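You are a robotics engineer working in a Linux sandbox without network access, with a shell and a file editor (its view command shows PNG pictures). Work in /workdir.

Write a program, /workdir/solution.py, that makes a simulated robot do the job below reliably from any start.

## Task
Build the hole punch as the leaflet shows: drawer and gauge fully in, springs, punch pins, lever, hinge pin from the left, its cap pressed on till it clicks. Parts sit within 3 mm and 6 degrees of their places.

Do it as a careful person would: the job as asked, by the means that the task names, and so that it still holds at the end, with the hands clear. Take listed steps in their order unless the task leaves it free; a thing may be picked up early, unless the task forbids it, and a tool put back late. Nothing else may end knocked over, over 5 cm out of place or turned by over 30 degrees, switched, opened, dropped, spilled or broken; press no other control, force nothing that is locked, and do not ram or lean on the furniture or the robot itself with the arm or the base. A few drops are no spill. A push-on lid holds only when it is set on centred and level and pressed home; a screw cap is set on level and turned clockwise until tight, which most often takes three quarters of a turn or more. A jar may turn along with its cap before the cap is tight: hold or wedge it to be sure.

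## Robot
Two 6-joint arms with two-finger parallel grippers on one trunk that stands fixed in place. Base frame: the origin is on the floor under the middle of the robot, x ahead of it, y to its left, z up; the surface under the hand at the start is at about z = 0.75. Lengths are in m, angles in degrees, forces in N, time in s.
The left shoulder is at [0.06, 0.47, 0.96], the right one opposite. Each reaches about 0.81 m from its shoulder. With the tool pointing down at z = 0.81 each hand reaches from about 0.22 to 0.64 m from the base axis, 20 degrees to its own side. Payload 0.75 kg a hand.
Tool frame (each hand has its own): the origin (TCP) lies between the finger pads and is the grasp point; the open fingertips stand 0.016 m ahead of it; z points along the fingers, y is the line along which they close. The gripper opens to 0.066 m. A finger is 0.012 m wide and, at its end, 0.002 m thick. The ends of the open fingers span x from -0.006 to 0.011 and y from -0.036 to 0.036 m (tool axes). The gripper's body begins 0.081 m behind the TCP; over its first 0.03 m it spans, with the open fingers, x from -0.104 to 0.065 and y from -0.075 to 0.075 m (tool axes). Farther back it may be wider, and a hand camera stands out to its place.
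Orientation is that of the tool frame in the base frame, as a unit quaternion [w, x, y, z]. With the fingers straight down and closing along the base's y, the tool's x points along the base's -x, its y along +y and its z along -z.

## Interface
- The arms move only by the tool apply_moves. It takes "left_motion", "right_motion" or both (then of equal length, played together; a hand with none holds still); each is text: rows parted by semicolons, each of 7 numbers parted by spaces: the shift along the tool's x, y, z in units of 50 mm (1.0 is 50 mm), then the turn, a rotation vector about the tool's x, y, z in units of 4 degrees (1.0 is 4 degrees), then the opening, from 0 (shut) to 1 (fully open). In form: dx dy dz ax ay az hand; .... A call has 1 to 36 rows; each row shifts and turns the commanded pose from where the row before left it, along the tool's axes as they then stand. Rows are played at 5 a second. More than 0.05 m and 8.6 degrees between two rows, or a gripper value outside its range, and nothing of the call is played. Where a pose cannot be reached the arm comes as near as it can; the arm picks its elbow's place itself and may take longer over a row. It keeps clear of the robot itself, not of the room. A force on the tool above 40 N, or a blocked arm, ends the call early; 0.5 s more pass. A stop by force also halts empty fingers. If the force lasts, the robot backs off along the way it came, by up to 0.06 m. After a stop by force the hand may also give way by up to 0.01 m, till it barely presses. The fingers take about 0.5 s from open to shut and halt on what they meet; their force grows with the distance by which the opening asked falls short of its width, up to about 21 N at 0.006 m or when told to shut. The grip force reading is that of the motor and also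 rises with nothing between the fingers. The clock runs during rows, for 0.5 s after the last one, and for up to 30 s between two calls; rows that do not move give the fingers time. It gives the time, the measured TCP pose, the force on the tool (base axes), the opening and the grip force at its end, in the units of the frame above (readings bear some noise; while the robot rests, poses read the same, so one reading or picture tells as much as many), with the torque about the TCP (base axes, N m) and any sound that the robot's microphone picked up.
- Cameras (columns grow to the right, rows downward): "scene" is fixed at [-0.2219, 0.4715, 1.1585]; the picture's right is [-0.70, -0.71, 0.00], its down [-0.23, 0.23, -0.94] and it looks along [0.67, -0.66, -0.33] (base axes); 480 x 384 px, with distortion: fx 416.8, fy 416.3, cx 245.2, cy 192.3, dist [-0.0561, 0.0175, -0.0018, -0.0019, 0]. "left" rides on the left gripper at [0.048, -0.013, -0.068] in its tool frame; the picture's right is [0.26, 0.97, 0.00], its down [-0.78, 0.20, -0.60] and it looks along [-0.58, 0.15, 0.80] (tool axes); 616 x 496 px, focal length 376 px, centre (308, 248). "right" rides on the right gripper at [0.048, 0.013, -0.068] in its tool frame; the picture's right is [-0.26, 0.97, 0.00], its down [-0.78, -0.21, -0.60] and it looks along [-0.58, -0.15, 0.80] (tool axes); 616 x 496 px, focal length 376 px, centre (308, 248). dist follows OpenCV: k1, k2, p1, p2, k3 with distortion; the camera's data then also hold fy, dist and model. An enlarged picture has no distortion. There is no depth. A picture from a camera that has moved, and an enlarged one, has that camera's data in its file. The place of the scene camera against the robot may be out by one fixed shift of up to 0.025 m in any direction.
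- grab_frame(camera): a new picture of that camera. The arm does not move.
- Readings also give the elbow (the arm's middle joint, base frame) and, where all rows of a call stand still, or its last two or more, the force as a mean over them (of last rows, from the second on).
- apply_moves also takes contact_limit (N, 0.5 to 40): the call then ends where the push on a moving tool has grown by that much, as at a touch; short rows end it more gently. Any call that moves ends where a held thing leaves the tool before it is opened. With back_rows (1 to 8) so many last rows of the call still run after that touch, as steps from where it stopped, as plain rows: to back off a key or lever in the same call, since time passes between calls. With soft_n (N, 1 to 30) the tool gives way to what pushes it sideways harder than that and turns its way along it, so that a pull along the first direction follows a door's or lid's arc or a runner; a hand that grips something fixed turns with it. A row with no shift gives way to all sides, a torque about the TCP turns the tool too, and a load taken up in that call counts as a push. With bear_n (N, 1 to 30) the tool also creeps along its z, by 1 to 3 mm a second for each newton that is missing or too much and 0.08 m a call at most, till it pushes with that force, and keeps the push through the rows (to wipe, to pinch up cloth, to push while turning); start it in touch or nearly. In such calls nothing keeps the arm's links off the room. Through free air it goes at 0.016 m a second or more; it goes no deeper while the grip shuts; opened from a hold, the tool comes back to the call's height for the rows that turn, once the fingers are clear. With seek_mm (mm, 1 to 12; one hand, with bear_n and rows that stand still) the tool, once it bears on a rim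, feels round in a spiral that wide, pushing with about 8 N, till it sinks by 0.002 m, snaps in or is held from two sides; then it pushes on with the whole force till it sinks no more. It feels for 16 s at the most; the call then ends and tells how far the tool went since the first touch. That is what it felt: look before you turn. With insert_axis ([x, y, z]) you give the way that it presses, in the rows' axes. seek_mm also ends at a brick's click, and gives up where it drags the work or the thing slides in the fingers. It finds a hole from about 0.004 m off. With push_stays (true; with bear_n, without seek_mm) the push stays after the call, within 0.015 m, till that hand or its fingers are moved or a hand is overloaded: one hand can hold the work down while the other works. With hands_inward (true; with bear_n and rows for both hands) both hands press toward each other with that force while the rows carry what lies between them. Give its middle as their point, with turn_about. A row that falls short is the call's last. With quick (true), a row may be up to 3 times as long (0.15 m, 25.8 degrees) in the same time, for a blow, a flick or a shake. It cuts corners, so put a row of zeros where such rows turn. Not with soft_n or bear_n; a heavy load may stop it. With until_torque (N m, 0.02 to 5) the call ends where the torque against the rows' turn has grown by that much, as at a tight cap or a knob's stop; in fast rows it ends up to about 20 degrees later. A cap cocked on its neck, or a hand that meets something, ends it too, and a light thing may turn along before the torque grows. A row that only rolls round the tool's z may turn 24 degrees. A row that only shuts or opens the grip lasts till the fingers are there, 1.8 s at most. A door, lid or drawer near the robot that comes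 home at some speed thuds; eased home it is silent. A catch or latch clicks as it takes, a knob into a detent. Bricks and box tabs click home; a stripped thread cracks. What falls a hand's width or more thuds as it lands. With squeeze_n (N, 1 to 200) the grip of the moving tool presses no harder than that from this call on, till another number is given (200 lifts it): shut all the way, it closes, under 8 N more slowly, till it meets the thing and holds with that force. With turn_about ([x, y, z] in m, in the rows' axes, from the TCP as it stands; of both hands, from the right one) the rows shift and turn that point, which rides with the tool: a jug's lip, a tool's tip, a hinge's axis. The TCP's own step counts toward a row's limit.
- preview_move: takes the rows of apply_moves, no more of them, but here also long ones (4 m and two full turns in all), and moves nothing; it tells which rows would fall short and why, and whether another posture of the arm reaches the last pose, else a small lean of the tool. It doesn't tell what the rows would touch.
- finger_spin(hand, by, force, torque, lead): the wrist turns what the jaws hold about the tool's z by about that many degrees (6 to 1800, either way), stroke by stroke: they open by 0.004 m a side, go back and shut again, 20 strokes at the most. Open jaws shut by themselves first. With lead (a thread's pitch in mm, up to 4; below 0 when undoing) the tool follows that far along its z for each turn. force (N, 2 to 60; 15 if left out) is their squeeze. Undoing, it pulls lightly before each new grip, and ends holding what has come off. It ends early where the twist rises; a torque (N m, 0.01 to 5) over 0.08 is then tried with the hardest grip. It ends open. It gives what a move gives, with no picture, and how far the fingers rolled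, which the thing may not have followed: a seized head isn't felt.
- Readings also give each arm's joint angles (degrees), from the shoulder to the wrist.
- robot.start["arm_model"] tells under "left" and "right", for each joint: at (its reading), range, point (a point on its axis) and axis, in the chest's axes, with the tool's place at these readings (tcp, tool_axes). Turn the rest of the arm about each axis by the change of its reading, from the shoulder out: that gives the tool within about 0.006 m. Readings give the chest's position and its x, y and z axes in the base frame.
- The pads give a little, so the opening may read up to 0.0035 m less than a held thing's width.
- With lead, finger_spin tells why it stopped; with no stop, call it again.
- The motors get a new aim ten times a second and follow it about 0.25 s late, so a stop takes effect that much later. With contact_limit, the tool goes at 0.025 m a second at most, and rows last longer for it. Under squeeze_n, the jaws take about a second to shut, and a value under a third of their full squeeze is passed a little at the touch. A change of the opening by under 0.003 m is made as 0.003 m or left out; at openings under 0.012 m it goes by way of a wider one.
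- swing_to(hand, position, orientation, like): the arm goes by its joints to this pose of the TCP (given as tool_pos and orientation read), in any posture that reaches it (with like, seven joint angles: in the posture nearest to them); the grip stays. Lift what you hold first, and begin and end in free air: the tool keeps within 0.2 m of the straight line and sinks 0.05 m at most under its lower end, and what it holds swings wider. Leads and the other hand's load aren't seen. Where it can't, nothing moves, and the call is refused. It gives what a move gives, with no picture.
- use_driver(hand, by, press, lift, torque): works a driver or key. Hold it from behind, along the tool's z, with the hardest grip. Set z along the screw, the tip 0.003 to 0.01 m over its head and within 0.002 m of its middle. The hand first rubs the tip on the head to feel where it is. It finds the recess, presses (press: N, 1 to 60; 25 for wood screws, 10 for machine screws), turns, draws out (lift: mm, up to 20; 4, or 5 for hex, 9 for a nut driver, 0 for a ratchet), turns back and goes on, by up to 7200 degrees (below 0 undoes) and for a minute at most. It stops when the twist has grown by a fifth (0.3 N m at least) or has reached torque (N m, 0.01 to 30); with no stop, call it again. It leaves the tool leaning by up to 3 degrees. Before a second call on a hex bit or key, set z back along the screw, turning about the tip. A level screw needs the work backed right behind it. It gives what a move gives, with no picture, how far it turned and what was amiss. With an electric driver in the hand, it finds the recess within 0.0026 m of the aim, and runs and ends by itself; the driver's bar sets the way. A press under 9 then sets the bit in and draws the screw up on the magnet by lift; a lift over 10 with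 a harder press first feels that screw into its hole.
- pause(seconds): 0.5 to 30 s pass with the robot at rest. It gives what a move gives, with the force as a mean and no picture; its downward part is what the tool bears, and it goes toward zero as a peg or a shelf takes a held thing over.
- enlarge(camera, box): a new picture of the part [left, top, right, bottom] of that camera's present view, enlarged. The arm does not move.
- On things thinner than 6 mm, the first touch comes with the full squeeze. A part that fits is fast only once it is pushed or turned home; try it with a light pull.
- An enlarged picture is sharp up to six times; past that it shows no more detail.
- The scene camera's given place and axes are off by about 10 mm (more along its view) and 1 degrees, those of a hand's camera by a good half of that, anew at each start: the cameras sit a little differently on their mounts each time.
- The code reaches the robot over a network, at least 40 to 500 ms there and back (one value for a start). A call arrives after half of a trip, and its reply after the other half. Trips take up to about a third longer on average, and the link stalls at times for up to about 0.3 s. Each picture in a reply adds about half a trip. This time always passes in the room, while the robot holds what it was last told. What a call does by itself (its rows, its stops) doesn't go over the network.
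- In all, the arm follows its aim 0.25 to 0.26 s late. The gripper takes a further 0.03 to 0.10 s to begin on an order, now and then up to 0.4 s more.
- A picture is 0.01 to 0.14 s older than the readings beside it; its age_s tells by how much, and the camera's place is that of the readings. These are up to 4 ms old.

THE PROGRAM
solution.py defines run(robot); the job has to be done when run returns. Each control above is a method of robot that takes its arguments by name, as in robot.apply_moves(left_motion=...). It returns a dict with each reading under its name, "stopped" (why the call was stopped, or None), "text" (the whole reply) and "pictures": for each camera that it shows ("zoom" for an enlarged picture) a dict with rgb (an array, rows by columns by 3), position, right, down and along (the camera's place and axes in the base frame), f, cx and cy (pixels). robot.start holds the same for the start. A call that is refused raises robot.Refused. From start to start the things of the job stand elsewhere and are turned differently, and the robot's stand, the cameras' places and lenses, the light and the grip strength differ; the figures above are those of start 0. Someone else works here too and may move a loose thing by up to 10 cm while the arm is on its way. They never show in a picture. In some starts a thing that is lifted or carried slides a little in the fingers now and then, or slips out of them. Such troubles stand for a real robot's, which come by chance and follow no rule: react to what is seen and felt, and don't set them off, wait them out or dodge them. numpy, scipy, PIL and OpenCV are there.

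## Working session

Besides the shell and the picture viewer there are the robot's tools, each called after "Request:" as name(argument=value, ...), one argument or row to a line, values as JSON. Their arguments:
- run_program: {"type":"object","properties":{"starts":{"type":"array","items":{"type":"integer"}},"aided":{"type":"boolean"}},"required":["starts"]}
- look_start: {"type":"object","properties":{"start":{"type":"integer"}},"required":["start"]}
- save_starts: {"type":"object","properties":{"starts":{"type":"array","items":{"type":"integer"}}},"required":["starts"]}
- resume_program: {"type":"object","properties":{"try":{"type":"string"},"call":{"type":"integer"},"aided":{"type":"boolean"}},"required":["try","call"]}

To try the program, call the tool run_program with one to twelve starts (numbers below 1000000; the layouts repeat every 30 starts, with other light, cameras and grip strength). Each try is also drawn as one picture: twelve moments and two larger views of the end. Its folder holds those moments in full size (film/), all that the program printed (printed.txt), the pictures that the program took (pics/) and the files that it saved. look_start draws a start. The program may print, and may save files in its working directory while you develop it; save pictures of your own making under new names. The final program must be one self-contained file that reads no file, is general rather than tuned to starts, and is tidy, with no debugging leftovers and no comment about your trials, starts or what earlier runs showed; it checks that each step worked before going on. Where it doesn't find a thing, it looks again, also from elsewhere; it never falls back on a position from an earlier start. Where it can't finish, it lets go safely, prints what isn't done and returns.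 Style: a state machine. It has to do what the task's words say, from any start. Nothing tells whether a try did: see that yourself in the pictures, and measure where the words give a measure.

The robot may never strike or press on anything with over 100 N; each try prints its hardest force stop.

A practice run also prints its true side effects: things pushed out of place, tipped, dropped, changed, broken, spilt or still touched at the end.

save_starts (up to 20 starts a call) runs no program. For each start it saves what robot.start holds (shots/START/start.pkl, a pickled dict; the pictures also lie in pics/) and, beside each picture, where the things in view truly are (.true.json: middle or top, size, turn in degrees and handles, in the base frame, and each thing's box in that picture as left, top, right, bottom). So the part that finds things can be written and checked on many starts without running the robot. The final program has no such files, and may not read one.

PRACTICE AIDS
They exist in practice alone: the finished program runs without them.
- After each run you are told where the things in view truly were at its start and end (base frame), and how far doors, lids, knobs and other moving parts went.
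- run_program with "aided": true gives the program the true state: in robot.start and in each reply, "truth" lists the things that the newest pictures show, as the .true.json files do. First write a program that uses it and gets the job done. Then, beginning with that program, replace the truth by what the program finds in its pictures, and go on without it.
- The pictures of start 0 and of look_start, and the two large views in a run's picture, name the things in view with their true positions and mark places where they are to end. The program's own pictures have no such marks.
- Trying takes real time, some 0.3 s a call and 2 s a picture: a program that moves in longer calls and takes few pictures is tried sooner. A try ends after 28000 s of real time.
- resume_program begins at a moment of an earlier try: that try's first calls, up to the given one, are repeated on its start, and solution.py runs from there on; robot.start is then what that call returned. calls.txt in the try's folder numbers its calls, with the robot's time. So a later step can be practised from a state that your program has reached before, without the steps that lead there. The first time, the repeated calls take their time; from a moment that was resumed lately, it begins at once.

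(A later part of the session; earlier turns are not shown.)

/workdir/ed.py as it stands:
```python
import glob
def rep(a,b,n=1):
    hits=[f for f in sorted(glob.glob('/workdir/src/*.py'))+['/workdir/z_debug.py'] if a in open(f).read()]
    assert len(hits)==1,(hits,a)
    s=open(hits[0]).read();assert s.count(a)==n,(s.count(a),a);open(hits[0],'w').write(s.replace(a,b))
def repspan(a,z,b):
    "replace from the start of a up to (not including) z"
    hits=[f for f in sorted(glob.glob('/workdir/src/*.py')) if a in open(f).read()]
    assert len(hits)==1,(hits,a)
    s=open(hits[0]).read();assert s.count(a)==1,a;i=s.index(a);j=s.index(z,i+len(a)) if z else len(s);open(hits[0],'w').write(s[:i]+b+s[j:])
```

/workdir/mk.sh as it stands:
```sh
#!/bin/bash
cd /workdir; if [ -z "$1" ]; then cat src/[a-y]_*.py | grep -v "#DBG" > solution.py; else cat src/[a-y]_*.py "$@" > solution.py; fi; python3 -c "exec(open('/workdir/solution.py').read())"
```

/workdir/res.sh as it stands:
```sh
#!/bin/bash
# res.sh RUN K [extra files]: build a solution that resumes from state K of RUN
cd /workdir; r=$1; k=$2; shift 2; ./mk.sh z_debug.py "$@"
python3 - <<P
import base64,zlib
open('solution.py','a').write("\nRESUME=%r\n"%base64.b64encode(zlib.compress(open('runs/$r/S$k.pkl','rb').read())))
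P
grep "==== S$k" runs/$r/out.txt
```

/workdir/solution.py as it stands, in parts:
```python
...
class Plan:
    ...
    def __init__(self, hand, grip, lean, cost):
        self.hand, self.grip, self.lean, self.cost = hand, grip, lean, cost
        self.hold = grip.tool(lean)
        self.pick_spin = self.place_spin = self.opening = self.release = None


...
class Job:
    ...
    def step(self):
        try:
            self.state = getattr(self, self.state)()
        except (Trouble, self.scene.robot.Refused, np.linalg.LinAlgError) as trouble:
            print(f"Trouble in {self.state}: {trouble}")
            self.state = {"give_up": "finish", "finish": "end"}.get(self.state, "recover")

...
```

```bash
cd /workdir; cat k1a.txt; grep "====\|PRINT\|find \|stopover\|picked\|STOP\|check " runs/044_start2015/out.txt | cut -c1-170 | head -24; grep "examine\|TEXT heard" runs/044_start2015/out.txt | cut -c1-100 | tail -14; ./res.sh 043_start2021 48
```

```text
gauge {('seat', 2): 20, ('seat', 3): 8} cpu 364
[113] ==== S11 recover gauge ('left', 20) cpu 0 t 242.2
[121] ==== S12 choose gauge ('left', 20) cpu 1 t 274.4
[121] ==== S13 locate gauge ('left', 20) cpu 1 t 274.4
[127] find gauge [-101.2   253.99    9.17] [-90.66   7.84  -4.3 ] merit 1.5655521067669889 cpu 37
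[127] ==== S14 choose gauge ('left', 20) cpu 37 t 287.1
[127] ==== S15 relay gauge None cpu 37 t 287.1
[127] stopover gauge ('[-36.11 205.22   9.19] [-66.78  71.7  -69.28]', 'left', 0)
[138] picked gauge left 0 gap 6.2 slip [-1.   -0.8   0.02  0.52  0.09  0.29]
[144] ==== S16 choose gauge ('left', 0) cpu 57 t 356.1
[144] ==== S17 relay gauge None cpu 57 t 356.1
[144] stopover gauge ('[-82.5  218.35   0.  ] [ 0.  0. 60.]', 'left', 60)
[155] picked gauge left 60 gap 11.0 slip [-0.1   0.29  0.46  0.42  0.08  1.35]
[162] ==== S18 choose gauge ('left', 60) cpu 64 t 406.4
[162] ==== S19 pick gauge ('left', 20) cpu 64 t 406.4
[176] picked gauge left 20 gap 10.0 slip [ 0.95 -0.03 -2.44 -0.14 -0.9   0.24]
[176] ==== S20 insert gauge ('left', 20) cpu 65 t 437.3
[203] ==== S21 check gauge ('left', 20) cpu 71 t 490.6
[209] check gauge push [80.08  4.67  2.65] [-79.8    0.16  -4.14] [-0.93 -2.44 -0.45] base [0.23 0.36 0.27] [-0.04  0.01  0.06]
[209] ==== S22 push gauge ('left', 20) cpu 72 t 500.8
[219] ==== S23 check gauge ('left', 20) cpu 73 t 520.5
[228] check gauge choose [-0.06  0.67  1.16] [ 0.07 -0.18  0.59] [ 1.15 -0.06  0.1 ] base [0.19 0.06 0.28] [-0.03  0.01  0.26]
[228] ==== S24 choose gauge ('left', 20) cpu 74 t 535.1
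[228] ==== S25 pick left spring ('right', 28) cpu 75 t 535.1
[239] picked left spring right 28 gap 12.0 slip [0.47 0.22 0.79 0.43 1.63 0.21]
[209] examine gauge True [80.08  4.67  2.65]
[228] examine gauge True [-0.06  0.67  1.16]
[281] examine left spring True [0.19 0.14 0.96]
[328] examine right spring True [0.88 0.61 2.59]
[378] examine left pin True [0.48 0.49 0.61]
[423] examine right pin True [0.29 0.37 0.43]
[484] examine lever True [-0.5   0.18  0.46]
[563] examine hinge pin True [0.37 0.6  0.14]
[610] examine cap True [1.1  1.44 0.82]
[640] TEXT heard: snap
[655] examine cap True [0.05 0.65 0.35]
[660] examine drawer True [-0.63  4.69  0.93]
[663] examine gauge True [0.25 0.63 1.47]
[457] ==== S48 recover lever ('left', 20) cpu 668 t 1136.7
```

Request:
resume_program(
  try="043_start2021",
  call=457,
)

```text
start 2021: the program ran to its end; ended at 1673 s after 263 calls; force stops 0; side effects: none; picture: runs/045_start2021/film.png
truly, at the start (base frame, m): chip drawer middle [0.286, -0.41, 0.769], turned -51.0 degrees; paper gauge middle [0.284, 0.192, 0.773], turned -70.0 degrees; return spring middle [0.449, 0.017, 0.771], turned 168.0 degrees; punch pin middle [0.411, -0.103, 0.783], turned 169.0 degrees; return spring middle [0.447, 0.119, 0.771], turned -7.0 degrees; punch pin middle [0.466, -0.224, 0.783], turned 12.0 degrees; punch lever middle [0.379, 0.225, 0.779], turned -90.0 degrees; hinge pin middle [0.384, -0.316, 0.774], turned 0.0 degrees; pin cap middle [0.44, -0.328, 0.774], turned -157.0 degrees; punch base middle [0.325, -0.05, 0.806], turned -90.0 degrees; punch parts board middle [0.345, -0.05, 0.765], turned -90.0 degrees; punch leaflet middle [0.601, -0.036, 0.883], turned -90.0 degrees
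truly, at the end (base frame, m): paper gauge middle [0.293, -0.033, 0.782], turned -90.0 degrees; punch pin middle [0.341, -0.017, 0.808], turned -125.0 degrees; return spring middle [0.34, -0.017, 0.812], turned -12.0 degrees; punch lever middle [0.326, -0.052, 0.838], turned -90.0 degrees; hinge pin middle [0.371, -0.052, 0.84], turned 0.0 degrees; index card middle [0.61, 0.32, 0.751], turned -87.0 degrees; punch base middle [0.326, -0.052, 0.806], turned -90.0 degrees; punch parts board middle [0.345, -0.05, 0.765], turned -90.0 degrees
truly, parts that move: manila folder cover turns from 0 (shut) to 182 (open) degrees: -0 at the start, -0 to -0 on the way, -0 at the end; white-clipped folder cover turns from 0 (shut) to 182 (open) degrees: -0 at the start, -0 to -0 on the way, -0 at the end; navy folder cover turns from 0 (shut) to 182 (open) degrees: -0 at the start, -0 to -0 on the way, -0 at the end
Trouble in check: the lever is not on the base
The hole punch is built.
```

```bash
cd /workdir; cp -r src src_045; grep "====\|PRINT\|find \|stopover\|picked\|STOP\|check \|examine\|heard" runs/045_start2021/out.txt | cut -c1-150 | grep -v choose | head -50
```

```text
[459] ==== S48 recover lever ('left', 20) cpu 1 t 1138.3
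[465] ==== S50 check lever ('left', 20) cpu 1 t 1163.5
[472] examine lever False [16.43  0.64  0.46]
[481] examine lever False [0. 0. 0.]
[481] PRINT Trouble in check: the lever is not on the base
[481] ==== S51 recover lever ('left', 20) cpu 11 t 1195.5
[485] ==== S53 locate lever ('left', 20) cpu 11 t 1213.9
[492] find lever [-85.29   4.09  12.17] [-0.07 -1.48 11.89] merit 1.239490704423236 cpu 19
[492] ==== S55 pick lever ('right', 12) cpu 19 t 1234.5
[506] picked lever right 12 gap 49.4 slip [-0.56  0.02 -0.12  0.55 -2.84 -0.26]
[506] ==== S56 insert lever ('right', 12) cpu 22 t 1277.4
[530] ==== S57 check lever ('right', 12) cpu 25 t 1315.7
[534] examine lever True [-0.38  0.47  0.53]
[534] ==== S59 relay hinge pin None cpu 27 t 1315.7
[534] stopover hinge pin ('[-70.   150.01   6.02] [-1.32  1.32 89.99]', 'right', 20)
[547] picked hinge pin right 20 gap 10.9 slip [ 0.32 -0.02  0.03  0.02  0.4  -0.16]
[554] ==== S61 pick hinge pin ('left', 20) cpu 46 t 1388.6
[567] picked hinge pin left 20 gap 10.9 slip [-0.12 -0.02 -0.41 -0.17 -0.24  0.03]
[567] ==== S62 insert hinge pin ('left', 20) cpu 47 t 1419.8
[613] ==== S63 check hinge pin ('left', 20) cpu 55 t 1489.6
[617] examine hinge pin True [1.34 0.53 0.22]
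[617] ==== S65 pick cap ('right', 20) cpu 56 t 1489.6
[630] picked cap right 20 gap 11.2 slip [ 0.21 -0.12  0.5  -0.92 -0.46 -0.28]
[630] ==== S66 insert cap ('right', 20) cpu 58 t 1520.0
[657] ==== S67 check cap ('right', 20) cpu 62 t 1570.2
[665] examine cap True [1.45 1.56 1.02]
[665] check cap press [1.45 1.56 1.02] [-1.45 -0.36 -1.24] [-0.43 -1.02  0.  ] base [ 1.31 -1.18  0.5 ] [-0.02  0.08  0.11]
[665] ==== S68 press cap ('right', 20) cpu 65 t 1581.4
[695] TEXT heard: snap
[698] ==== S69 check cap ('right', 20) cpu 68 t 1631.3
[706] examine cap True [0.2  0.68 0.85]
[706] ==== S71 check drawer ('right', 20) cpu 69 t 1645.9
[716] examine drawer True [0.85 0.28 0.24]
[716] ==== S73 check gauge ('right', 20) cpu 72 t 1665.2
[719] examine gauge True [-0.08  0.47  1.61]
[719] ==== S75 finish None ('right', 20) cpu 72 t 1668.5
[720] PRINT The hole punch is built.
```

View /workdir/runs/045_start2021/film.png

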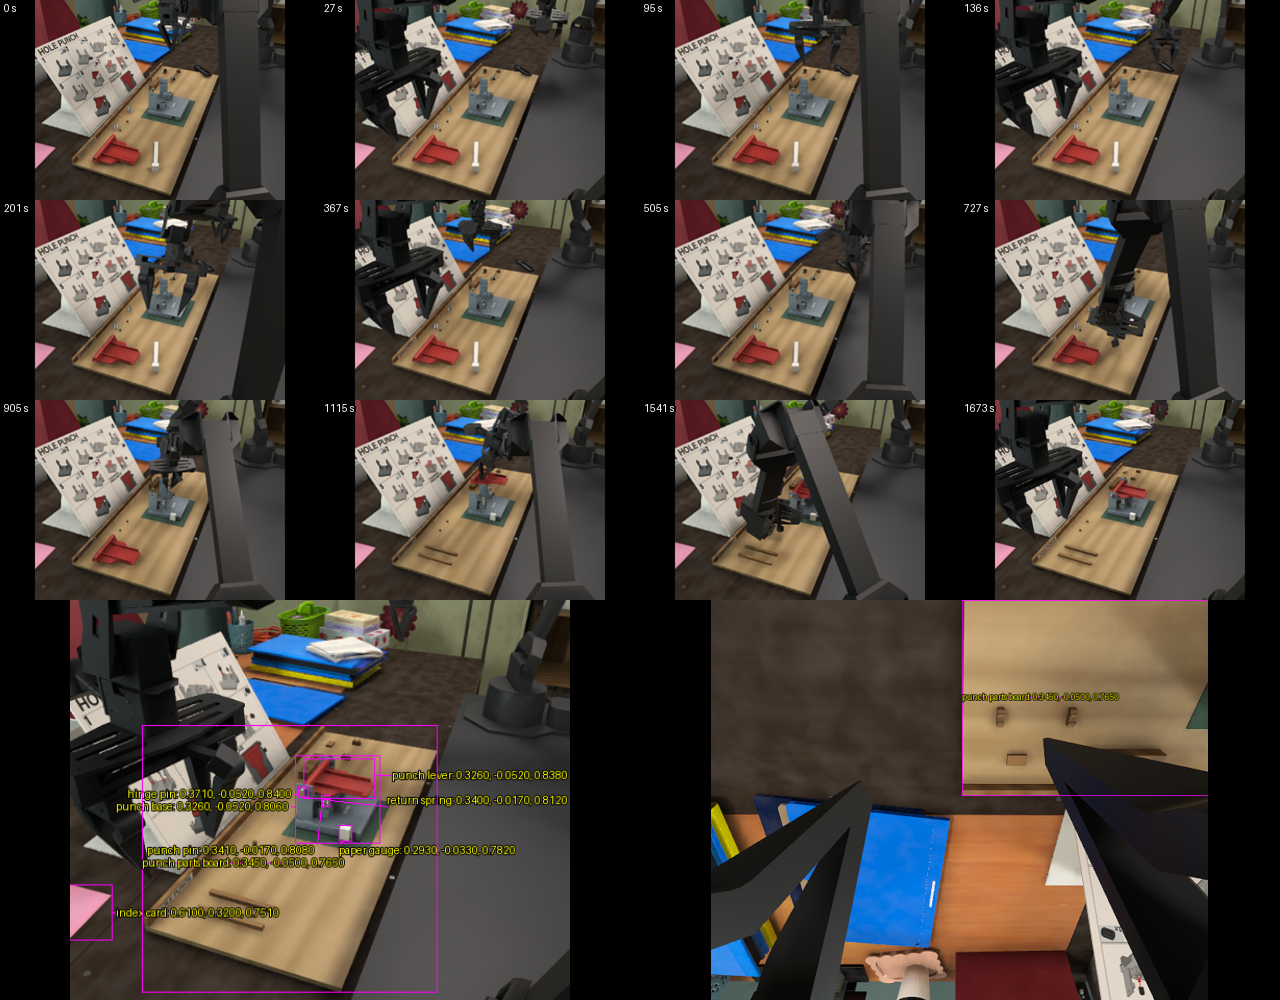

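```bash
cd /workdir && python3 - <<'E'
from ed import *
rep('''        self.hand, self.grip, self.lean, self.cost = hand, grip, lean, cost
''','''        self.hand, self.grip, self.cost = hand, grip, cost
        self.lean = lean#DBG
''')
rep("np.linalg.LinAlgError) as trouble","ValueError) as trouble")
E
./mk.sh; python3 lint.py | head -20; awk 'length>140{print FILENAME": "FNR": "length}' solution.py; ./mk.sh z_debug.py
```

```text
unused local first draw
unused local normal draw
unused local first add
unused local rotation add
unused local times timed
unused local index play
unused local step _surprise
unused local bodies clearance
unused local inward above
unused local level way_to
unused local up draw_out
unused local eye hidden
unused local axes survey
unused local near survey
unused local slack genexpr
unused local spin _options
unused local base to_seat
unused local foot _has_tipped
unused local sight reconcile
unused local aside go_on
```

Request:
run_program(
  starts=[2100,2131,2162,2194,2226,2257,2288,2320,2352,2384,2416,2447],
)

```text
start 2100: the program ran to its end; ended at 1143 s after 595 calls; force stops 0; side effects: none; picture: runs/046_start2100/film.png
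truly, at the start (base frame, m): chip drawer middle [0.339, -0.333, 0.771], turned 48.0 degrees; paper gauge middle [0.293, 0.213, 0.773], turned -90.0 degrees; return spring middle [0.492, 0.041, 0.771], turned 38.0 degrees; punch pin middle [0.492, -0.103, 0.783], turned -168.0 degrees; return spring middle [0.48, 0.125, 0.771], turned -90.0 degrees; punch pin middle [0.508, -0.177, 0.783], turned -115.0 degrees; punch lever middle [0.429, 0.225, 0.779], turned -90.0 degrees; hinge pin middle [0.434, -0.316, 0.774], turned 0.0 degrees; pin cap middle [0.49, -0.328, 0.774], turned -157.0 degrees; punch base middle [0.375, -0.05, 0.806], turned -90.0 degrees; punch parts board middle [0.395, -0.05, 0.765], turned -90.0 degrees; punch leaflet middle [0.663, -0.062, 0.883], turned -88.0 degrees
truly, at the end (base frame, m): paper gauge middle [0.341, -0.034, 0.782], turned -90.0 degrees; return spring middle [0.389, -0.087, 0.812], turned 19.0 degrees; punch pin middle [0.389, -0.017, 0.808], turned 133.0 degrees; return spring middle [0.39, -0.017, 0.812], turned -68.0 degrees; punch pin middle [0.39, -0.087, 0.808], turned -145.0 degrees; punch lever middle [0.375, -0.053, 0.838], turned -90.0 degrees; hinge pin middle [0.419, -0.052, 0.84], turned 0.0 degrees; punch base middle [0.375, -0.052, 0.806], turned -90.0 degrees; index card middle [0.66, 0.32, 0.751], turned -87.0 degrees; punch parts board middle [0.395, -0.05, 0.765], turned -90.0 degrees
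truly, parts that move: stationery drawer slides from 0 (shut) to 270 (open) mm: 0 at the start, 0 to 0 on the way, 0 at the end; white-clipped folder cover turns from 0 (shut) to 182 (open) degrees: -0 at the start, -0 to -0 on the way, -0 at the end; navy folder cover turns from 0 (shut) to 182 (open) degrees: -0 at the start, -0 to -0 on the way, -0 at the end
The hole punch is built.

start 2131: the program ran to its end; ended at 1078 s after 572 calls; force stops 0; side effects: none; picture: runs/046_start2131/film.png
truly, at the start (base frame, m): chip drawer middle [0.255, -0.311, 0.771], turned -90.0 degrees; paper gauge middle [0.272, 0.27, 0.773], turned 86.0 degrees; return spring middle [0.418, 0.043, 0.771], turned -125.0 degrees; punch pin middle [0.471, -0.124, 0.783], turned 171.0 degrees; return spring middle [0.465, 0.163, 0.771], turned -157.0 degrees; punch pin middle [0.419, -0.218, 0.783], turned -47.0 degrees; punch lever middle [0.379, 0.225, 0.779], turned -90.0 degrees; hinge pin middle [0.384, -0.316, 0.774], turned 0.0 degrees; pin cap middle [0.44, -0.328, 0.774], turned -157.0 degrees; punch base middle [0.325, -0.05, 0.806], turned -90.0 degrees; punch parts board middle [0.345, -0.05, 0.765], turned -90.0 degrees; punch leaflet middle [0.596, -0.069, 0.883], turned -90.0 degrees; index card middle [0.61, 0.32, 0.751], turned -87.0 degrees
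truly, at the end (base frame, m): chip drawer middle [0.34, -0.065, 0.775], turned -90.0 degrees; paper gauge middle [0.292, -0.034, 0.782], turned -90.0 degrees; return spring middle [0.34, -0.087, 0.812], turned -128.0 degrees; punch pin middle [0.341, -0.018, 0.808], turned -177.0 degrees; return spring middle [0.341, -0.018, 0.812], turned -155.0 degrees; punch pin middle [0.34, -0.088, 0.808], turned -3.0 degrees; punch lever middle [0.325, -0.053, 0.838], turned -90.0 degrees; hinge pin middle [0.37, -0.052, 0.84], turned 0.0 degrees; pin cap middle [0.37, -0.117, 0.84], turned 0.0 degrees; index card middle [0.61, 0.32, 0.751], turned -87.0 degrees; punch base middle [0.326, -0.052, 0.806], turned -90.0 degrees; punch parts board middle [0.345, -0.05, 0.765], turned -90.0 degrees
truly, parts that move: white-clipped folder cover turns from 0 (shut) to 182 (open) degrees: -0 at the start, -0 to -0 on the way, -0 at the end; navy folder cover turns from 0 (shut) to 182 (open) degrees: -0 at the start, -0 to -0 on the way, -0 at the end
The hole punch is built.

start 2162: the program ran to its end; ended at 1106 s after 681 calls; force stops 0; side effects: none; picture: runs/046_start2162/film.png
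truly, at the start (base frame, m): chip drawer middle [0.382, -0.209, 0.771], turned -61.0 degrees; paper gauge middle [0.356, 0.392, 0.775], turned -115.0 degrees; return spring middle [0.543, 0.136, 0.771], turned 50.0 degrees; punch pin middle [0.562, -0.056, 0.783], turned 58.0 degrees; return spring middle [0.565, 0.197, 0.771], turned -53.0 degrees; punch pin middle [0.515, -0.09, 0.783], turned -55.0 degrees; punch lever middle [0.479, 0.325, 0.779], turned -90.0 degrees; hinge pin middle [0.485, -0.216, 0.774], turned 0.0 degrees; pin cap middle [0.54, -0.228, 0.774], turned -157.0 degrees; punch base middle [0.425, 0.05, 0.806], turned -90.0 degrees; punch parts board middle [0.445, 0.05, 0.765], turned -90.0 degrees; punch leaflet middle [0.706, 0.033, 0.883], turned -92.0 degrees; stationery drawer middle [0.414, 0.1, 0.637], slid to 0.0 (shut 0.0, open 0.27)
truly, at the end (base frame, m): chip drawer middle [0.441, 0.037, 0.775], turned -89.0 degrees; paper gauge middle [0.392, 0.067, 0.782], turned -89.0 degrees; return spring middle [0.44, 0.014, 0.812], turned 68.0 degrees; punch pin middle [0.439, 0.085, 0.808], turned 74.0 degrees; return spring middle [0.44, 0.085, 0.812], turned -56.0 degrees; punch pin middle [0.441, 0.015, 0.808], turned -85.0 degrees; punch lever middle [0.425, 0.049, 0.838], turned -89.0 degrees; hinge pin middle [0.47, 0.05, 0.84], turned 1.0 degrees; pin cap middle [0.471, -0.014, 0.84], turned -180.0 degrees; punch base middle [0.426, 0.049, 0.806], turned -89.0 degrees
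truly, parts that move: stationery drawer slides from 0 (shut) to 270 (open) mm: 0 at the start, 0 to 0 on the way, 0 at the end; white-clipped folder cover turns from 0 (shut) to 182 (open) degrees: -0 at the start, -0 to -0 on the way, -0 at the end; navy folder cover turns from 0 (shut) to 182 (open) degrees: -0 at the start, -0 to -0 on the way, -0 at the end
The hole punch is built.

start 2194: the program ran to its end; ended at 1063 s after 572 calls; force stops 0; side effects: none; picture: runs/046_start2194/film.png
truly, at the start (base frame, m): chip drawer middle [0.344, -0.339, 0.771], turned -109.0 degrees; paper gauge middle [0.293, 0.213, 0.773], turned -90.0 degrees; return spring middle [0.487, 0.031, 0.771], turned -100.0 degrees; punch pin middle [0.491, -0.111, 0.783], turned -127.0 degrees; return spring middle [0.516, 0.16, 0.771], turned -47.0 degrees; punch pin middle [0.473, -0.214, 0.783], turned 175.0 degrees; punch lever middle [0.429, 0.225, 0.779], turned -90.0 degrees; hinge pin middle [0.435, -0.316, 0.774], turned 0.0 degrees; pin cap middle [0.49, -0.328, 0.774], turned -157.0 degrees; punch base middle [0.375, -0.05, 0.806], turned -90.0 degrees; punch parts board middle [0.395, -0.05, 0.765], turned -90.0 degrees; punch leaflet middle [0.654, -0.075, 0.883], turned -90.0 degrees; stationery drawer middle [0.364, 0.0, 0.637], slid to 0.0 (shut 0.0, open 0.27)
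truly, at the end (base frame, m): chip drawer middle [0.39, -0.064, 0.775], turned -90.0 degrees; paper gauge middle [0.342, -0.033, 0.782], turned -90.0 degrees; return spring middle [0.39, -0.087, 0.812], turned -118.0 degrees; punch pin middle [0.39, -0.016, 0.808], turned -175.0 degrees; return spring middle [0.39, -0.017, 0.812], turned -45.0 degrees; punch pin middle [0.389, -0.087, 0.808], turned 83.0 degrees; punch lever middle [0.375, -0.052, 0.838], turned -90.0 degrees; hinge pin middle [0.42, -0.051, 0.84], turned 0.0 degrees; pin cap middle [0.42, -0.116, 0.84], turned 177.0 degrees; index card middle [0.66, 0.32, 0.751], turned -87.0 degrees; punch base middle [0.376, -0.051, 0.806], turned -90.0 degrees; punch parts board middle [0.395, -0.05, 0.765], turned -90.0 degrees
truly, parts that move: stationery drawer slides from 0 (shut) to 270 (open) mm: 0 at the start, 0 to 0 on the way, 0 at the end; white-clipped folder cover turns from 0 (shut) to 182 (open) degrees: -0 at the start, -0 to -0 on the way, -0 at the end; navy folder cover turns from 0 (shut) to 182 (open) degrees: -0 at the start, -0 to -0 on the way, -0 at the end
The hole punch is built.

start 2226: the program ran to its end; ended at 1149 s after 578 calls; force stops 0; side effects: none; picture: runs/046_start2226/film.png
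truly, at the start (base frame, m): chip drawer middle [0.342, -0.466, 0.768], turned 121.0 degrees; paper gauge middle [0.293, 0.163, 0.773], turned -90.0 degrees; return spring middle [0.519, 0.039, 0.771], turned -169.0 degrees; punch pin middle [0.501, -0.177, 0.783], turned 103.0 degrees; return spring middle [0.48, 0.075, 0.771], turned -90.0 degrees; punch pin middle [0.47, -0.216, 0.783], turned 66.0 degrees; punch lever middle [0.429, 0.175, 0.779], turned -90.0 degrees; hinge pin middle [0.434, -0.366, 0.774], turned 0.0 degrees; pin cap middle [0.49, -0.378, 0.774], turned -157.0 degrees; punch base middle [0.375, -0.1, 0.806], turned -90.0 degrees; punch parts board middle [0.395, -0.1, 0.765], turned -90.0 degrees; stationery drawer middle [0.364, -0.05, 0.637], slid to 0.0 (shut 0.0, open 0.27)
truly, at the end (base frame, m): chip drawer middle [0.39, -0.114, 0.775], turned -90.0 degrees; paper gauge middle [0.342, -0.084, 0.782], turned -90.0 degrees; return spring middle [0.39, -0.136, 0.812], turned 135.0 degrees; punch pin middle [0.39, -0.067, 0.808], turned 76.0 degrees; return spring middle [0.391, -0.067, 0.812], turned -40.0 degrees; punch pin middle [0.389, -0.137, 0.808], turned -24.0 degrees; punch lever middle [0.375, -0.102, 0.838], turned -90.0 degrees; hinge pin middle [0.419, -0.102, 0.84], turned 180.0 degrees; pin cap middle [0.419, -0.167, 0.84], turned 1.0 degrees; punch base middle [0.376, -0.102, 0.806], turned -90.0 degrees; punch parts board middle [0.395, -0.1, 0.765], turned -90.0 degrees
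truly, parts that move: stationery drawer slides from 0 (shut) to 270 (open) mm: 0 at the start, 0 to 0 on the way, 0 at the end; white-clipped folder cover turns from 0 (shut) to 182 (open) degrees: -0 at the start, -0 to -0 on the way, -0 at the end; navy folder cover turns from 0 (shut) to 182 (open) degrees: -0 at the start, -0 to -0 on the way, -0 at the end; manila folder cover turns from 0 (shut) to 182 (open) degrees: -0 at the start, -0 to -0 on the way, -0 at the end
The hole punch is built.

start 2257: the program ran to its end; ended at 1195 s after 612 calls; force stops 0; side effects: none; picture: runs/046_start2257/film.png
truly, at the start (base frame, m): chip drawer middle [0.327, -0.325, 0.771], turned -111.0 degrees; paper gauge middle [0.293, 0.263, 0.773], turned -90.0 degrees; return spring middle [0.5, 0.071, 0.771], turned 102.0 degrees; punch pin middle [0.487, -0.125, 0.783], turned -90.0 degrees; return spring middle [0.497, 0.201, 0.771], turned 6.0 degrees; punch pin middle [0.46, -0.158, 0.783], turned 101.0 degrees; punch lever middle [0.429, 0.275, 0.779], turned -90.0 degrees; hinge pin middle [0.435, -0.266, 0.774], turned 0.0 degrees; pin cap middle [0.49, -0.278, 0.774], turned -157.0 degrees; punch base middle [0.375, 0.0, 0.806], turned -90.0 degrees; punch parts board middle [0.395, 0.0, 0.765], turned -90.0 degrees; punch leaflet middle [0.659, 0.017, 0.883], turned -92.0 degrees; stationery drawer middle [0.364, 0.05, 0.637], slid to 0.0 (shut 0.0, open 0.27)
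truly, at the end (base frame, m): chip drawer middle [0.392, -0.014, 0.775], turned -89.0 degrees; paper gauge middle [0.343, 0.017, 0.782], turned -89.0 degrees; return spring middle [0.391, -0.036, 0.812], turned 97.0 degrees; punch pin middle [0.391, 0.034, 0.808], turned -77.0 degrees; return spring middle [0.391, 0.035, 0.812], turned 72.0 degrees; punch pin middle [0.392, -0.036, 0.808], turned 118.0 degrees; punch lever middle [0.376, -0.002, 0.838], turned -89.0 degrees; hinge pin middle [0.421, -0.001, 0.84], turned 1.0 degrees; pin cap middle [0.422, -0.065, 0.84], turned 174.0 degrees; index card middle [0.66, 0.37, 0.751], turned -87.0 degrees
truly, parts that move: stationery drawer slides from 0 (shut) to 270 (open) mm: 0 at the start, 0 to 0 on the way, 0 at the end; white-clipped folder cover turns from 0 (shut) to 182 (open) degrees: -0 at the start, -0 to -0 on the way, -0 at the end; navy folder cover turns from 0 (shut) to 182 (open) degrees: -0 at the start, -0 to -0 on the way, -0 at the end
The hole punch is built.

start 2288: the program ran to its end; ended at 1267 s after 643 calls; force stops 0; side effects: none; picture: runs/046_start2288/film.png
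truly, at the start (base frame, m): chip drawer middle [0.292, -0.329, 0.771], turned 150.0 degrees; paper gauge middle [0.24, 0.251, 0.773], turned -91.0 degrees; return spring middle [0.417, -0.002, 0.771], turned 5.0 degrees; punch pin middle [0.453, -0.169, 0.783], turned -89.0 degrees; return spring middle [0.445, 0.061, 0.771], turned 61.0 degrees; punch pin middle [0.437, -0.275, 0.783], turned -90.0 degrees; punch lever middle [0.379, 0.175, 0.779], turned -90.0 degrees; hinge pin middle [0.385, -0.366, 0.774], turned 0.0 degrees; pin cap middle [0.44, -0.378, 0.774], turned -157.0 degrees; punch base middle [0.325, -0.1, 0.806], turned -90.0 degrees; punch parts board middle [0.345, -0.1, 0.765], turned -90.0 degrees; punch leaflet middle [0.603, -0.123, 0.883], turned -92.0 degrees; index card middle [0.61, 0.27, 0.751], turned -87.0 degrees
truly, at the end (base frame, m): chip drawer middle [0.341, -0.113, 0.775], turned -90.0 degrees; paper gauge middle [0.293, -0.083, 0.782], turned -90.0 degrees; return spring middle [0.341, -0.136, 0.812], turned -134.0 degrees; punch pin middle [0.341, -0.066, 0.808], turned 179.0 degrees; return spring middle [0.341, -0.065, 0.812], turned 102.0 degrees; punch pin middle [0.341, -0.136, 0.808], turned -59.0 degrees; punch lever middle [0.326, -0.101, 0.838], turned -90.0 degrees; hinge pin middle [0.37, -0.101, 0.84], turned 0.0 degrees; pin cap middle [0.37, -0.165, 0.84], turned 179.0 degrees; punch base middle [0.327, -0.101, 0.806], turned -90.0 degrees; punch parts board middle [0.345, -0.1, 0.765], turned -90.0 degrees; index card middle [0.61, 0.27, 0.751], turned -87.0 degrees; punch leaflet middle [0.603, -0.123, 0.883], turned -92.0 degrees
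truly, parts that move: white-clipped folder cover turns from 0 (shut) to 182 (open) degrees: -0 at the start, -0 to -0 on the way, -0 at the end; navy folder cover turns from 0 (shut) to 182 (open) degrees: -0 at the start, -0 to -0 on the way, -0 at the end
The hole punch is built.

start 2320: the program ran to its end; ended at 1018 s after 577 calls; force stops 0; side effects: none; picture: runs/046_start2320/film.png
truly, at the start (base frame, m): chip drawer middle [0.296, -0.316, 0.771], turned -93.0 degrees; paper gauge middle [0.299, 0.247, 0.773], turned -77.0 degrees; return spring middle [0.5, 0.098, 0.771], turned 113.0 degrees; punch pin middle [0.517, -0.089, 0.783], turned 38.0 degrees; return spring middle [0.51, 0.206, 0.771], turned -35.0 degrees; punch pin middle [0.472, -0.148, 0.783], turned 93.0 degrees; punch lever middle [0.429, 0.275, 0.779], turned -90.0 degrees; hinge pin middle [0.434, -0.266, 0.774], turned 0.0 degrees; pin cap middle [0.49, -0.278, 0.774], turned -157.0 degrees; punch base middle [0.375, 0.0, 0.806], turned -90.0 degrees; punch parts board middle [0.395, 0.0, 0.765], turned -90.0 degrees; punch leaflet middle [0.663, 0.021, 0.883], turned -94.0 degrees
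truly, at the end (base frame, m): paper gauge middle [0.342, 0.018, 0.782], turned -90.0 degrees; return spring middle [0.389, -0.035, 0.812], turned 97.0 degrees; punch pin middle [0.389, 0.034, 0.808], turned 35.0 degrees; return spring middle [0.39, 0.035, 0.812], turned -35.0 degrees; punch pin middle [0.39, -0.035, 0.808], turned 36.0 degrees; punch lever middle [0.375, -0.001, 0.838], turned -90.0 degrees; hinge pin middle [0.42, 0.0, 0.84], turned 180.0 degrees
truly, parts that move: stationery drawer slides from 0 (shut) to 270 (open) mm: 0 at the start, 0 to 0 on the way, 0 at the end; white-clipped folder cover turns from 0 (shut) to 182 (open) degrees: -0 at the start, -0 to -0 on the way, -0 at the end; navy folder cover turns from 0 (shut) to 182 (open) degrees: -0 at the start, -0 to -0 on the way, -0 at the end
Trouble in pick: the drawer is not where it was
The hole punch is built.

start 2352: the program ran to its end; ended at 1699 s after 964 calls; force stops 0; side effects: none; picture: runs/046_start2352/film.png
truly, at the start (base frame, m): chip drawer middle [0.251, -0.337, 0.771], turned -96.0 degrees; paper gauge middle [0.271, 0.279, 0.773], turned 108.0 degrees; punch pin middle [0.445, -0.091, 0.783], turned -41.0 degrees; return spring middle [0.45, 0.088, 0.771], turned -166.0 degrees; punch pin middle [0.411, -0.153, 0.783], turned -152.0 degrees; punch lever middle [0.379, 0.225, 0.779], turned -90.0 degrees; hinge pin middle [0.384, -0.316, 0.774], turned 0.0 degrees; pin cap middle [0.44, -0.328, 0.774], turned -157.0 degrees; punch base middle [0.325, -0.05, 0.806], turned -90.0 degrees; punch parts board middle [0.345, -0.05, 0.765], turned -90.0 degrees; punch leaflet middle [0.611, -0.025, 0.883], turned -93.0 degrees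; index card middle [0.61, 0.32, 0.751], turned -87.0 degrees
truly, at the end (base frame, m): chip drawer middle [0.341, -0.07, 0.775], turned -92.0 degrees; paper gauge middle [0.295, -0.037, 0.782], turned -92.0 degrees; return spring middle [0.341, -0.092, 0.812], turned -87.0 degrees; punch pin middle [0.343, -0.023, 0.808], turned -46.0 degrees; return spring middle [0.344, -0.023, 0.812], turned -161.0 degrees; punch lever middle [0.327, -0.057, 0.838], turned -92.0 degrees; hinge pin middle [0.372, -0.059, 0.84], turned -2.0 degrees; pin cap middle [0.369, -0.123, 0.84], turned -2.0 degrees; index card middle [0.61, 0.32, 0.751], turned -87.0 degrees; punch base middle [0.328, -0.057, 0.806], turned -92.0 degrees; punch parts board middle [0.345, -0.05, 0.765], turned -90.0 degrees
truly, parts that move: white-clipped folder cover turns from 0 (shut) to 182 (open) degrees: -0 at the start, -0 to -0 on the way, -0 at the end; navy folder cover turns from 0 (shut) to 182 (open) degrees: -0 at the start, -0 to -0 on the way, -0 at the end
Trouble in insert: the left hand was stopped on its way: stopped in row 6 (left hand): the held thing left the tool; the commanded pose is now the measured one
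Trouble in insert: the hinge pin does not go in
Trouble in insert: the hinge pin does not go in
The hole punch is built.

start 2384: the program ran to its end; ended at 1051 s after 568 calls; force stops 0; side effects: none; picture: runs/046_start2384/film.png
truly, at the start (base frame, m): chip drawer middle [0.255, -0.311, 0.771], turned -90.0 degrees; paper gauge middle [0.264, 0.2, 0.773], turned -90.0 degrees; return spring middle [0.434, 0.048, 0.771], turned 71.0 degrees; punch pin middle [0.472, -0.123, 0.783], turned -137.0 degrees; return spring middle [0.459, 0.132, 0.771], turned 121.0 degrees; punch pin middle [0.423, -0.21, 0.783], turned -136.0 degrees; punch lever middle [0.379, 0.225, 0.779], turned -90.0 degrees; hinge pin middle [0.384, -0.316, 0.774], turned 0.0 degrees; pin cap middle [0.44, -0.328, 0.774], turned -157.0 degrees; punch base middle [0.325, -0.05, 0.806], turned -90.0 degrees; punch parts board middle [0.345, -0.05, 0.765], turned -90.0 degrees; punch leaflet middle [0.613, -0.073, 0.883], turned -95.0 degrees
truly, at the end (base frame, m): paper gauge middle [0.292, -0.033, 0.782], turned -90.0 degrees; return spring middle [0.34, -0.086, 0.812], turned 53.0 degrees; punch pin middle [0.339, -0.017, 0.808], turned -89.0 degrees; return spring middle [0.34, -0.017, 0.812], turned 116.0 degrees; punch pin middle [0.339, -0.086, 0.808], turned -137.0 degrees; punch lever middle [0.324, -0.052, 0.838], turned -90.0 degrees; hinge pin middle [0.369, -0.052, 0.84], turned -180.0 degrees; index card middle [0.61, 0.32, 0.751], turned -87.0 degrees; punch base middle [0.325, -0.052, 0.806], turned -90.0 degrees; punch parts board middle [0.345, -0.05, 0.765], turned -90.0 degrees
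truly, parts that move: white-clipped folder cover turns from 0 (shut) to 182 (open) degrees: -0 at the start, -0 to -0 on the way, -0 at the end; navy folder cover turns from 0 (shut) to 182 (open) degrees: -0 at the start, -0 to -0 on the way, -0 at the end
The hole punch is built.

start 2416: the program ran to its end; ended at 782 s after 316 calls; force stops 1, the hardest at 40 N; side effects: none; picture: runs/046_start2416/film.png
truly, at the start (base frame, m): chip drawer middle [0.345, -0.304, 0.771], turned 45.0 degrees; paper gauge middle [0.293, 0.263, 0.773], turned -90.0 degrees; return spring middle [0.48, 0.083, 0.771], turned 114.0 degrees; punch pin middle [0.477, -0.07, 0.783], turned 11.0 degrees; return spring middle [0.506, 0.193, 0.771], turned -64.0 degrees; punch pin middle [0.487, -0.175, 0.783], turned -90.0 degrees; punch lever middle [0.429, 0.275, 0.779], turned -90.0 degrees; hinge pin middle [0.435, -0.266, 0.774], turned 0.0 degrees; pin cap middle [0.49, -0.278, 0.774], turned -157.0 degrees; punch base middle [0.375, 0.0, 0.806], turned -90.0 degrees; punch parts board middle [0.395, 0.0, 0.765], turned -90.0 degrees; punch leaflet middle [0.659, -0.013, 0.883], turned -91.0 degrees
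truly, at the end (base frame, m): chip drawer middle [0.392, -0.159, 0.771], turned 90.0 degrees; paper gauge middle [0.293, 0.263, 0.773], turned -90.0 degrees; return spring middle [0.48, 0.083, 0.771], turned 114.0 degrees; punch pin middle [0.477, -0.07, 0.783], turned 11.0 degrees; return spring middle [0.506, 0.193, 0.771], turned -64.0 degrees; punch pin middle [0.487, -0.175, 0.783], turned -90.0 degrees; punch lever middle [0.429, 0.275, 0.779], turned -90.0 degrees; hinge pin middle [0.435, -0.266, 0.774], turned 0.0 degrees; pin cap middle [0.49, -0.277, 0.774], turned -157.0 degrees; index card middle [0.66, 0.37, 0.751], turned -87.0 degrees
truly, parts that move: stationery drawer slides from 0 (shut) to 270 (open) mm: 0 at the start, 0 to 0 on the way, 0 at the end; white-clipped folder cover turns from 0 (shut) to 182 (open) degrees: -0 at the start, -0 to -0 on the way, -0 at the end; manila folder cover turns from 0 (shut) to 182 (open) degrees: -0 at the start, -0 to -0 on the way, -0 at the end
Trouble in relay: the drawer lies the other way round
Trouble in insert: the robot stopped: refused: row 1 steps farther than a row can; nothing moved
Trouble in insert: the drawer does not come into line
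Trouble in insert: the robot stopped: refused: row 1 steps farther than a row can; nothing moved
Trouble in insert: the drawer does not come into line
Trouble in insert: the robot stopped: stopped in row 23 (right hand): the force on the tool passed its limit at 40 N (the readings are from after the stop); the commanded pose is now the measured one
Trouble in insert: the drawer does not come into line
Trouble in insert: the base is not as it should be
Trouble in insert: the drawer does not come into line
Not done: drawer, gauge, left spring, right spring, left pin, right pin, lever, hinge pin, cap

start 2447: the program ran to its end; ended at 1601 s after 755 calls; force stops 0; side effects: none; picture: runs/046_start2447/film.png
truly, at the start (base frame, m): chip drawer middle [0.355, -0.261, 0.771], turned -90.0 degrees; paper gauge middle [0.343, 0.263, 0.773], turned -90.0 degrees; return spring middle [0.563, 0.172, 0.771], turned -25.0 degrees; punch pin middle [0.532, -0.073, 0.783], turned -35.0 degrees; return spring middle [0.556, 0.207, 0.771], turned -71.0 degrees; punch pin middle [0.537, -0.175, 0.783], turned -90.0 degrees; punch lever middle [0.479, 0.275, 0.779], turned -90.0 degrees; hinge pin middle [0.485, -0.266, 0.774], turned 0.0 degrees; pin cap middle [0.54, -0.278, 0.774], turned -157.0 degrees; punch base middle [0.425, 0.0, 0.806], turned -90.0 degrees; punch parts board middle [0.445, 0.0, 0.765], turned -90.0 degrees; stationery drawer middle [0.414, 0.05, 0.637], slid to 0.0 (shut 0.0, open 0.27); punch leaflet middle [0.703, -0.015, 0.883], turned -89.0 degrees
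truly, at the end (base frame, m): paper gauge middle [0.393, 0.017, 0.782], turned -90.0 degrees; return spring middle [0.44, -0.036, 0.812], turned -67.0 degrees; punch pin middle [0.44, -0.036, 0.808], turned 92.0 degrees; return spring middle [0.44, 0.034, 0.812], turned -69.0 degrees; punch pin middle [0.441, 0.034, 0.808], turned -125.0 degrees; punch lever middle [0.425, -0.001, 0.838], turned -90.0 degrees; hinge pin middle [0.47, -0.001, 0.84], turned 180.0 degrees
truly, parts that move: stationery drawer slides from 0 (shut) to 270 (open) mm: 0 at the start, 0 to 0 on the way, 0 at the end; white-clipped folder cover turns from 0 (shut) to 182 (open) degrees: -0 at the start, -0 to -0 on the way, -0 at the end; navy folder cover turns from 0 (shut) to 182 (open) degrees: -0 at the start, -0 to -0 on the way, -0 at the end
Trouble in insert: the left pin is not as it should be
Trouble in insert: the left pin is not as it should be
Trouble in pick: the right pin is not where it was
The hole punch is built.
```

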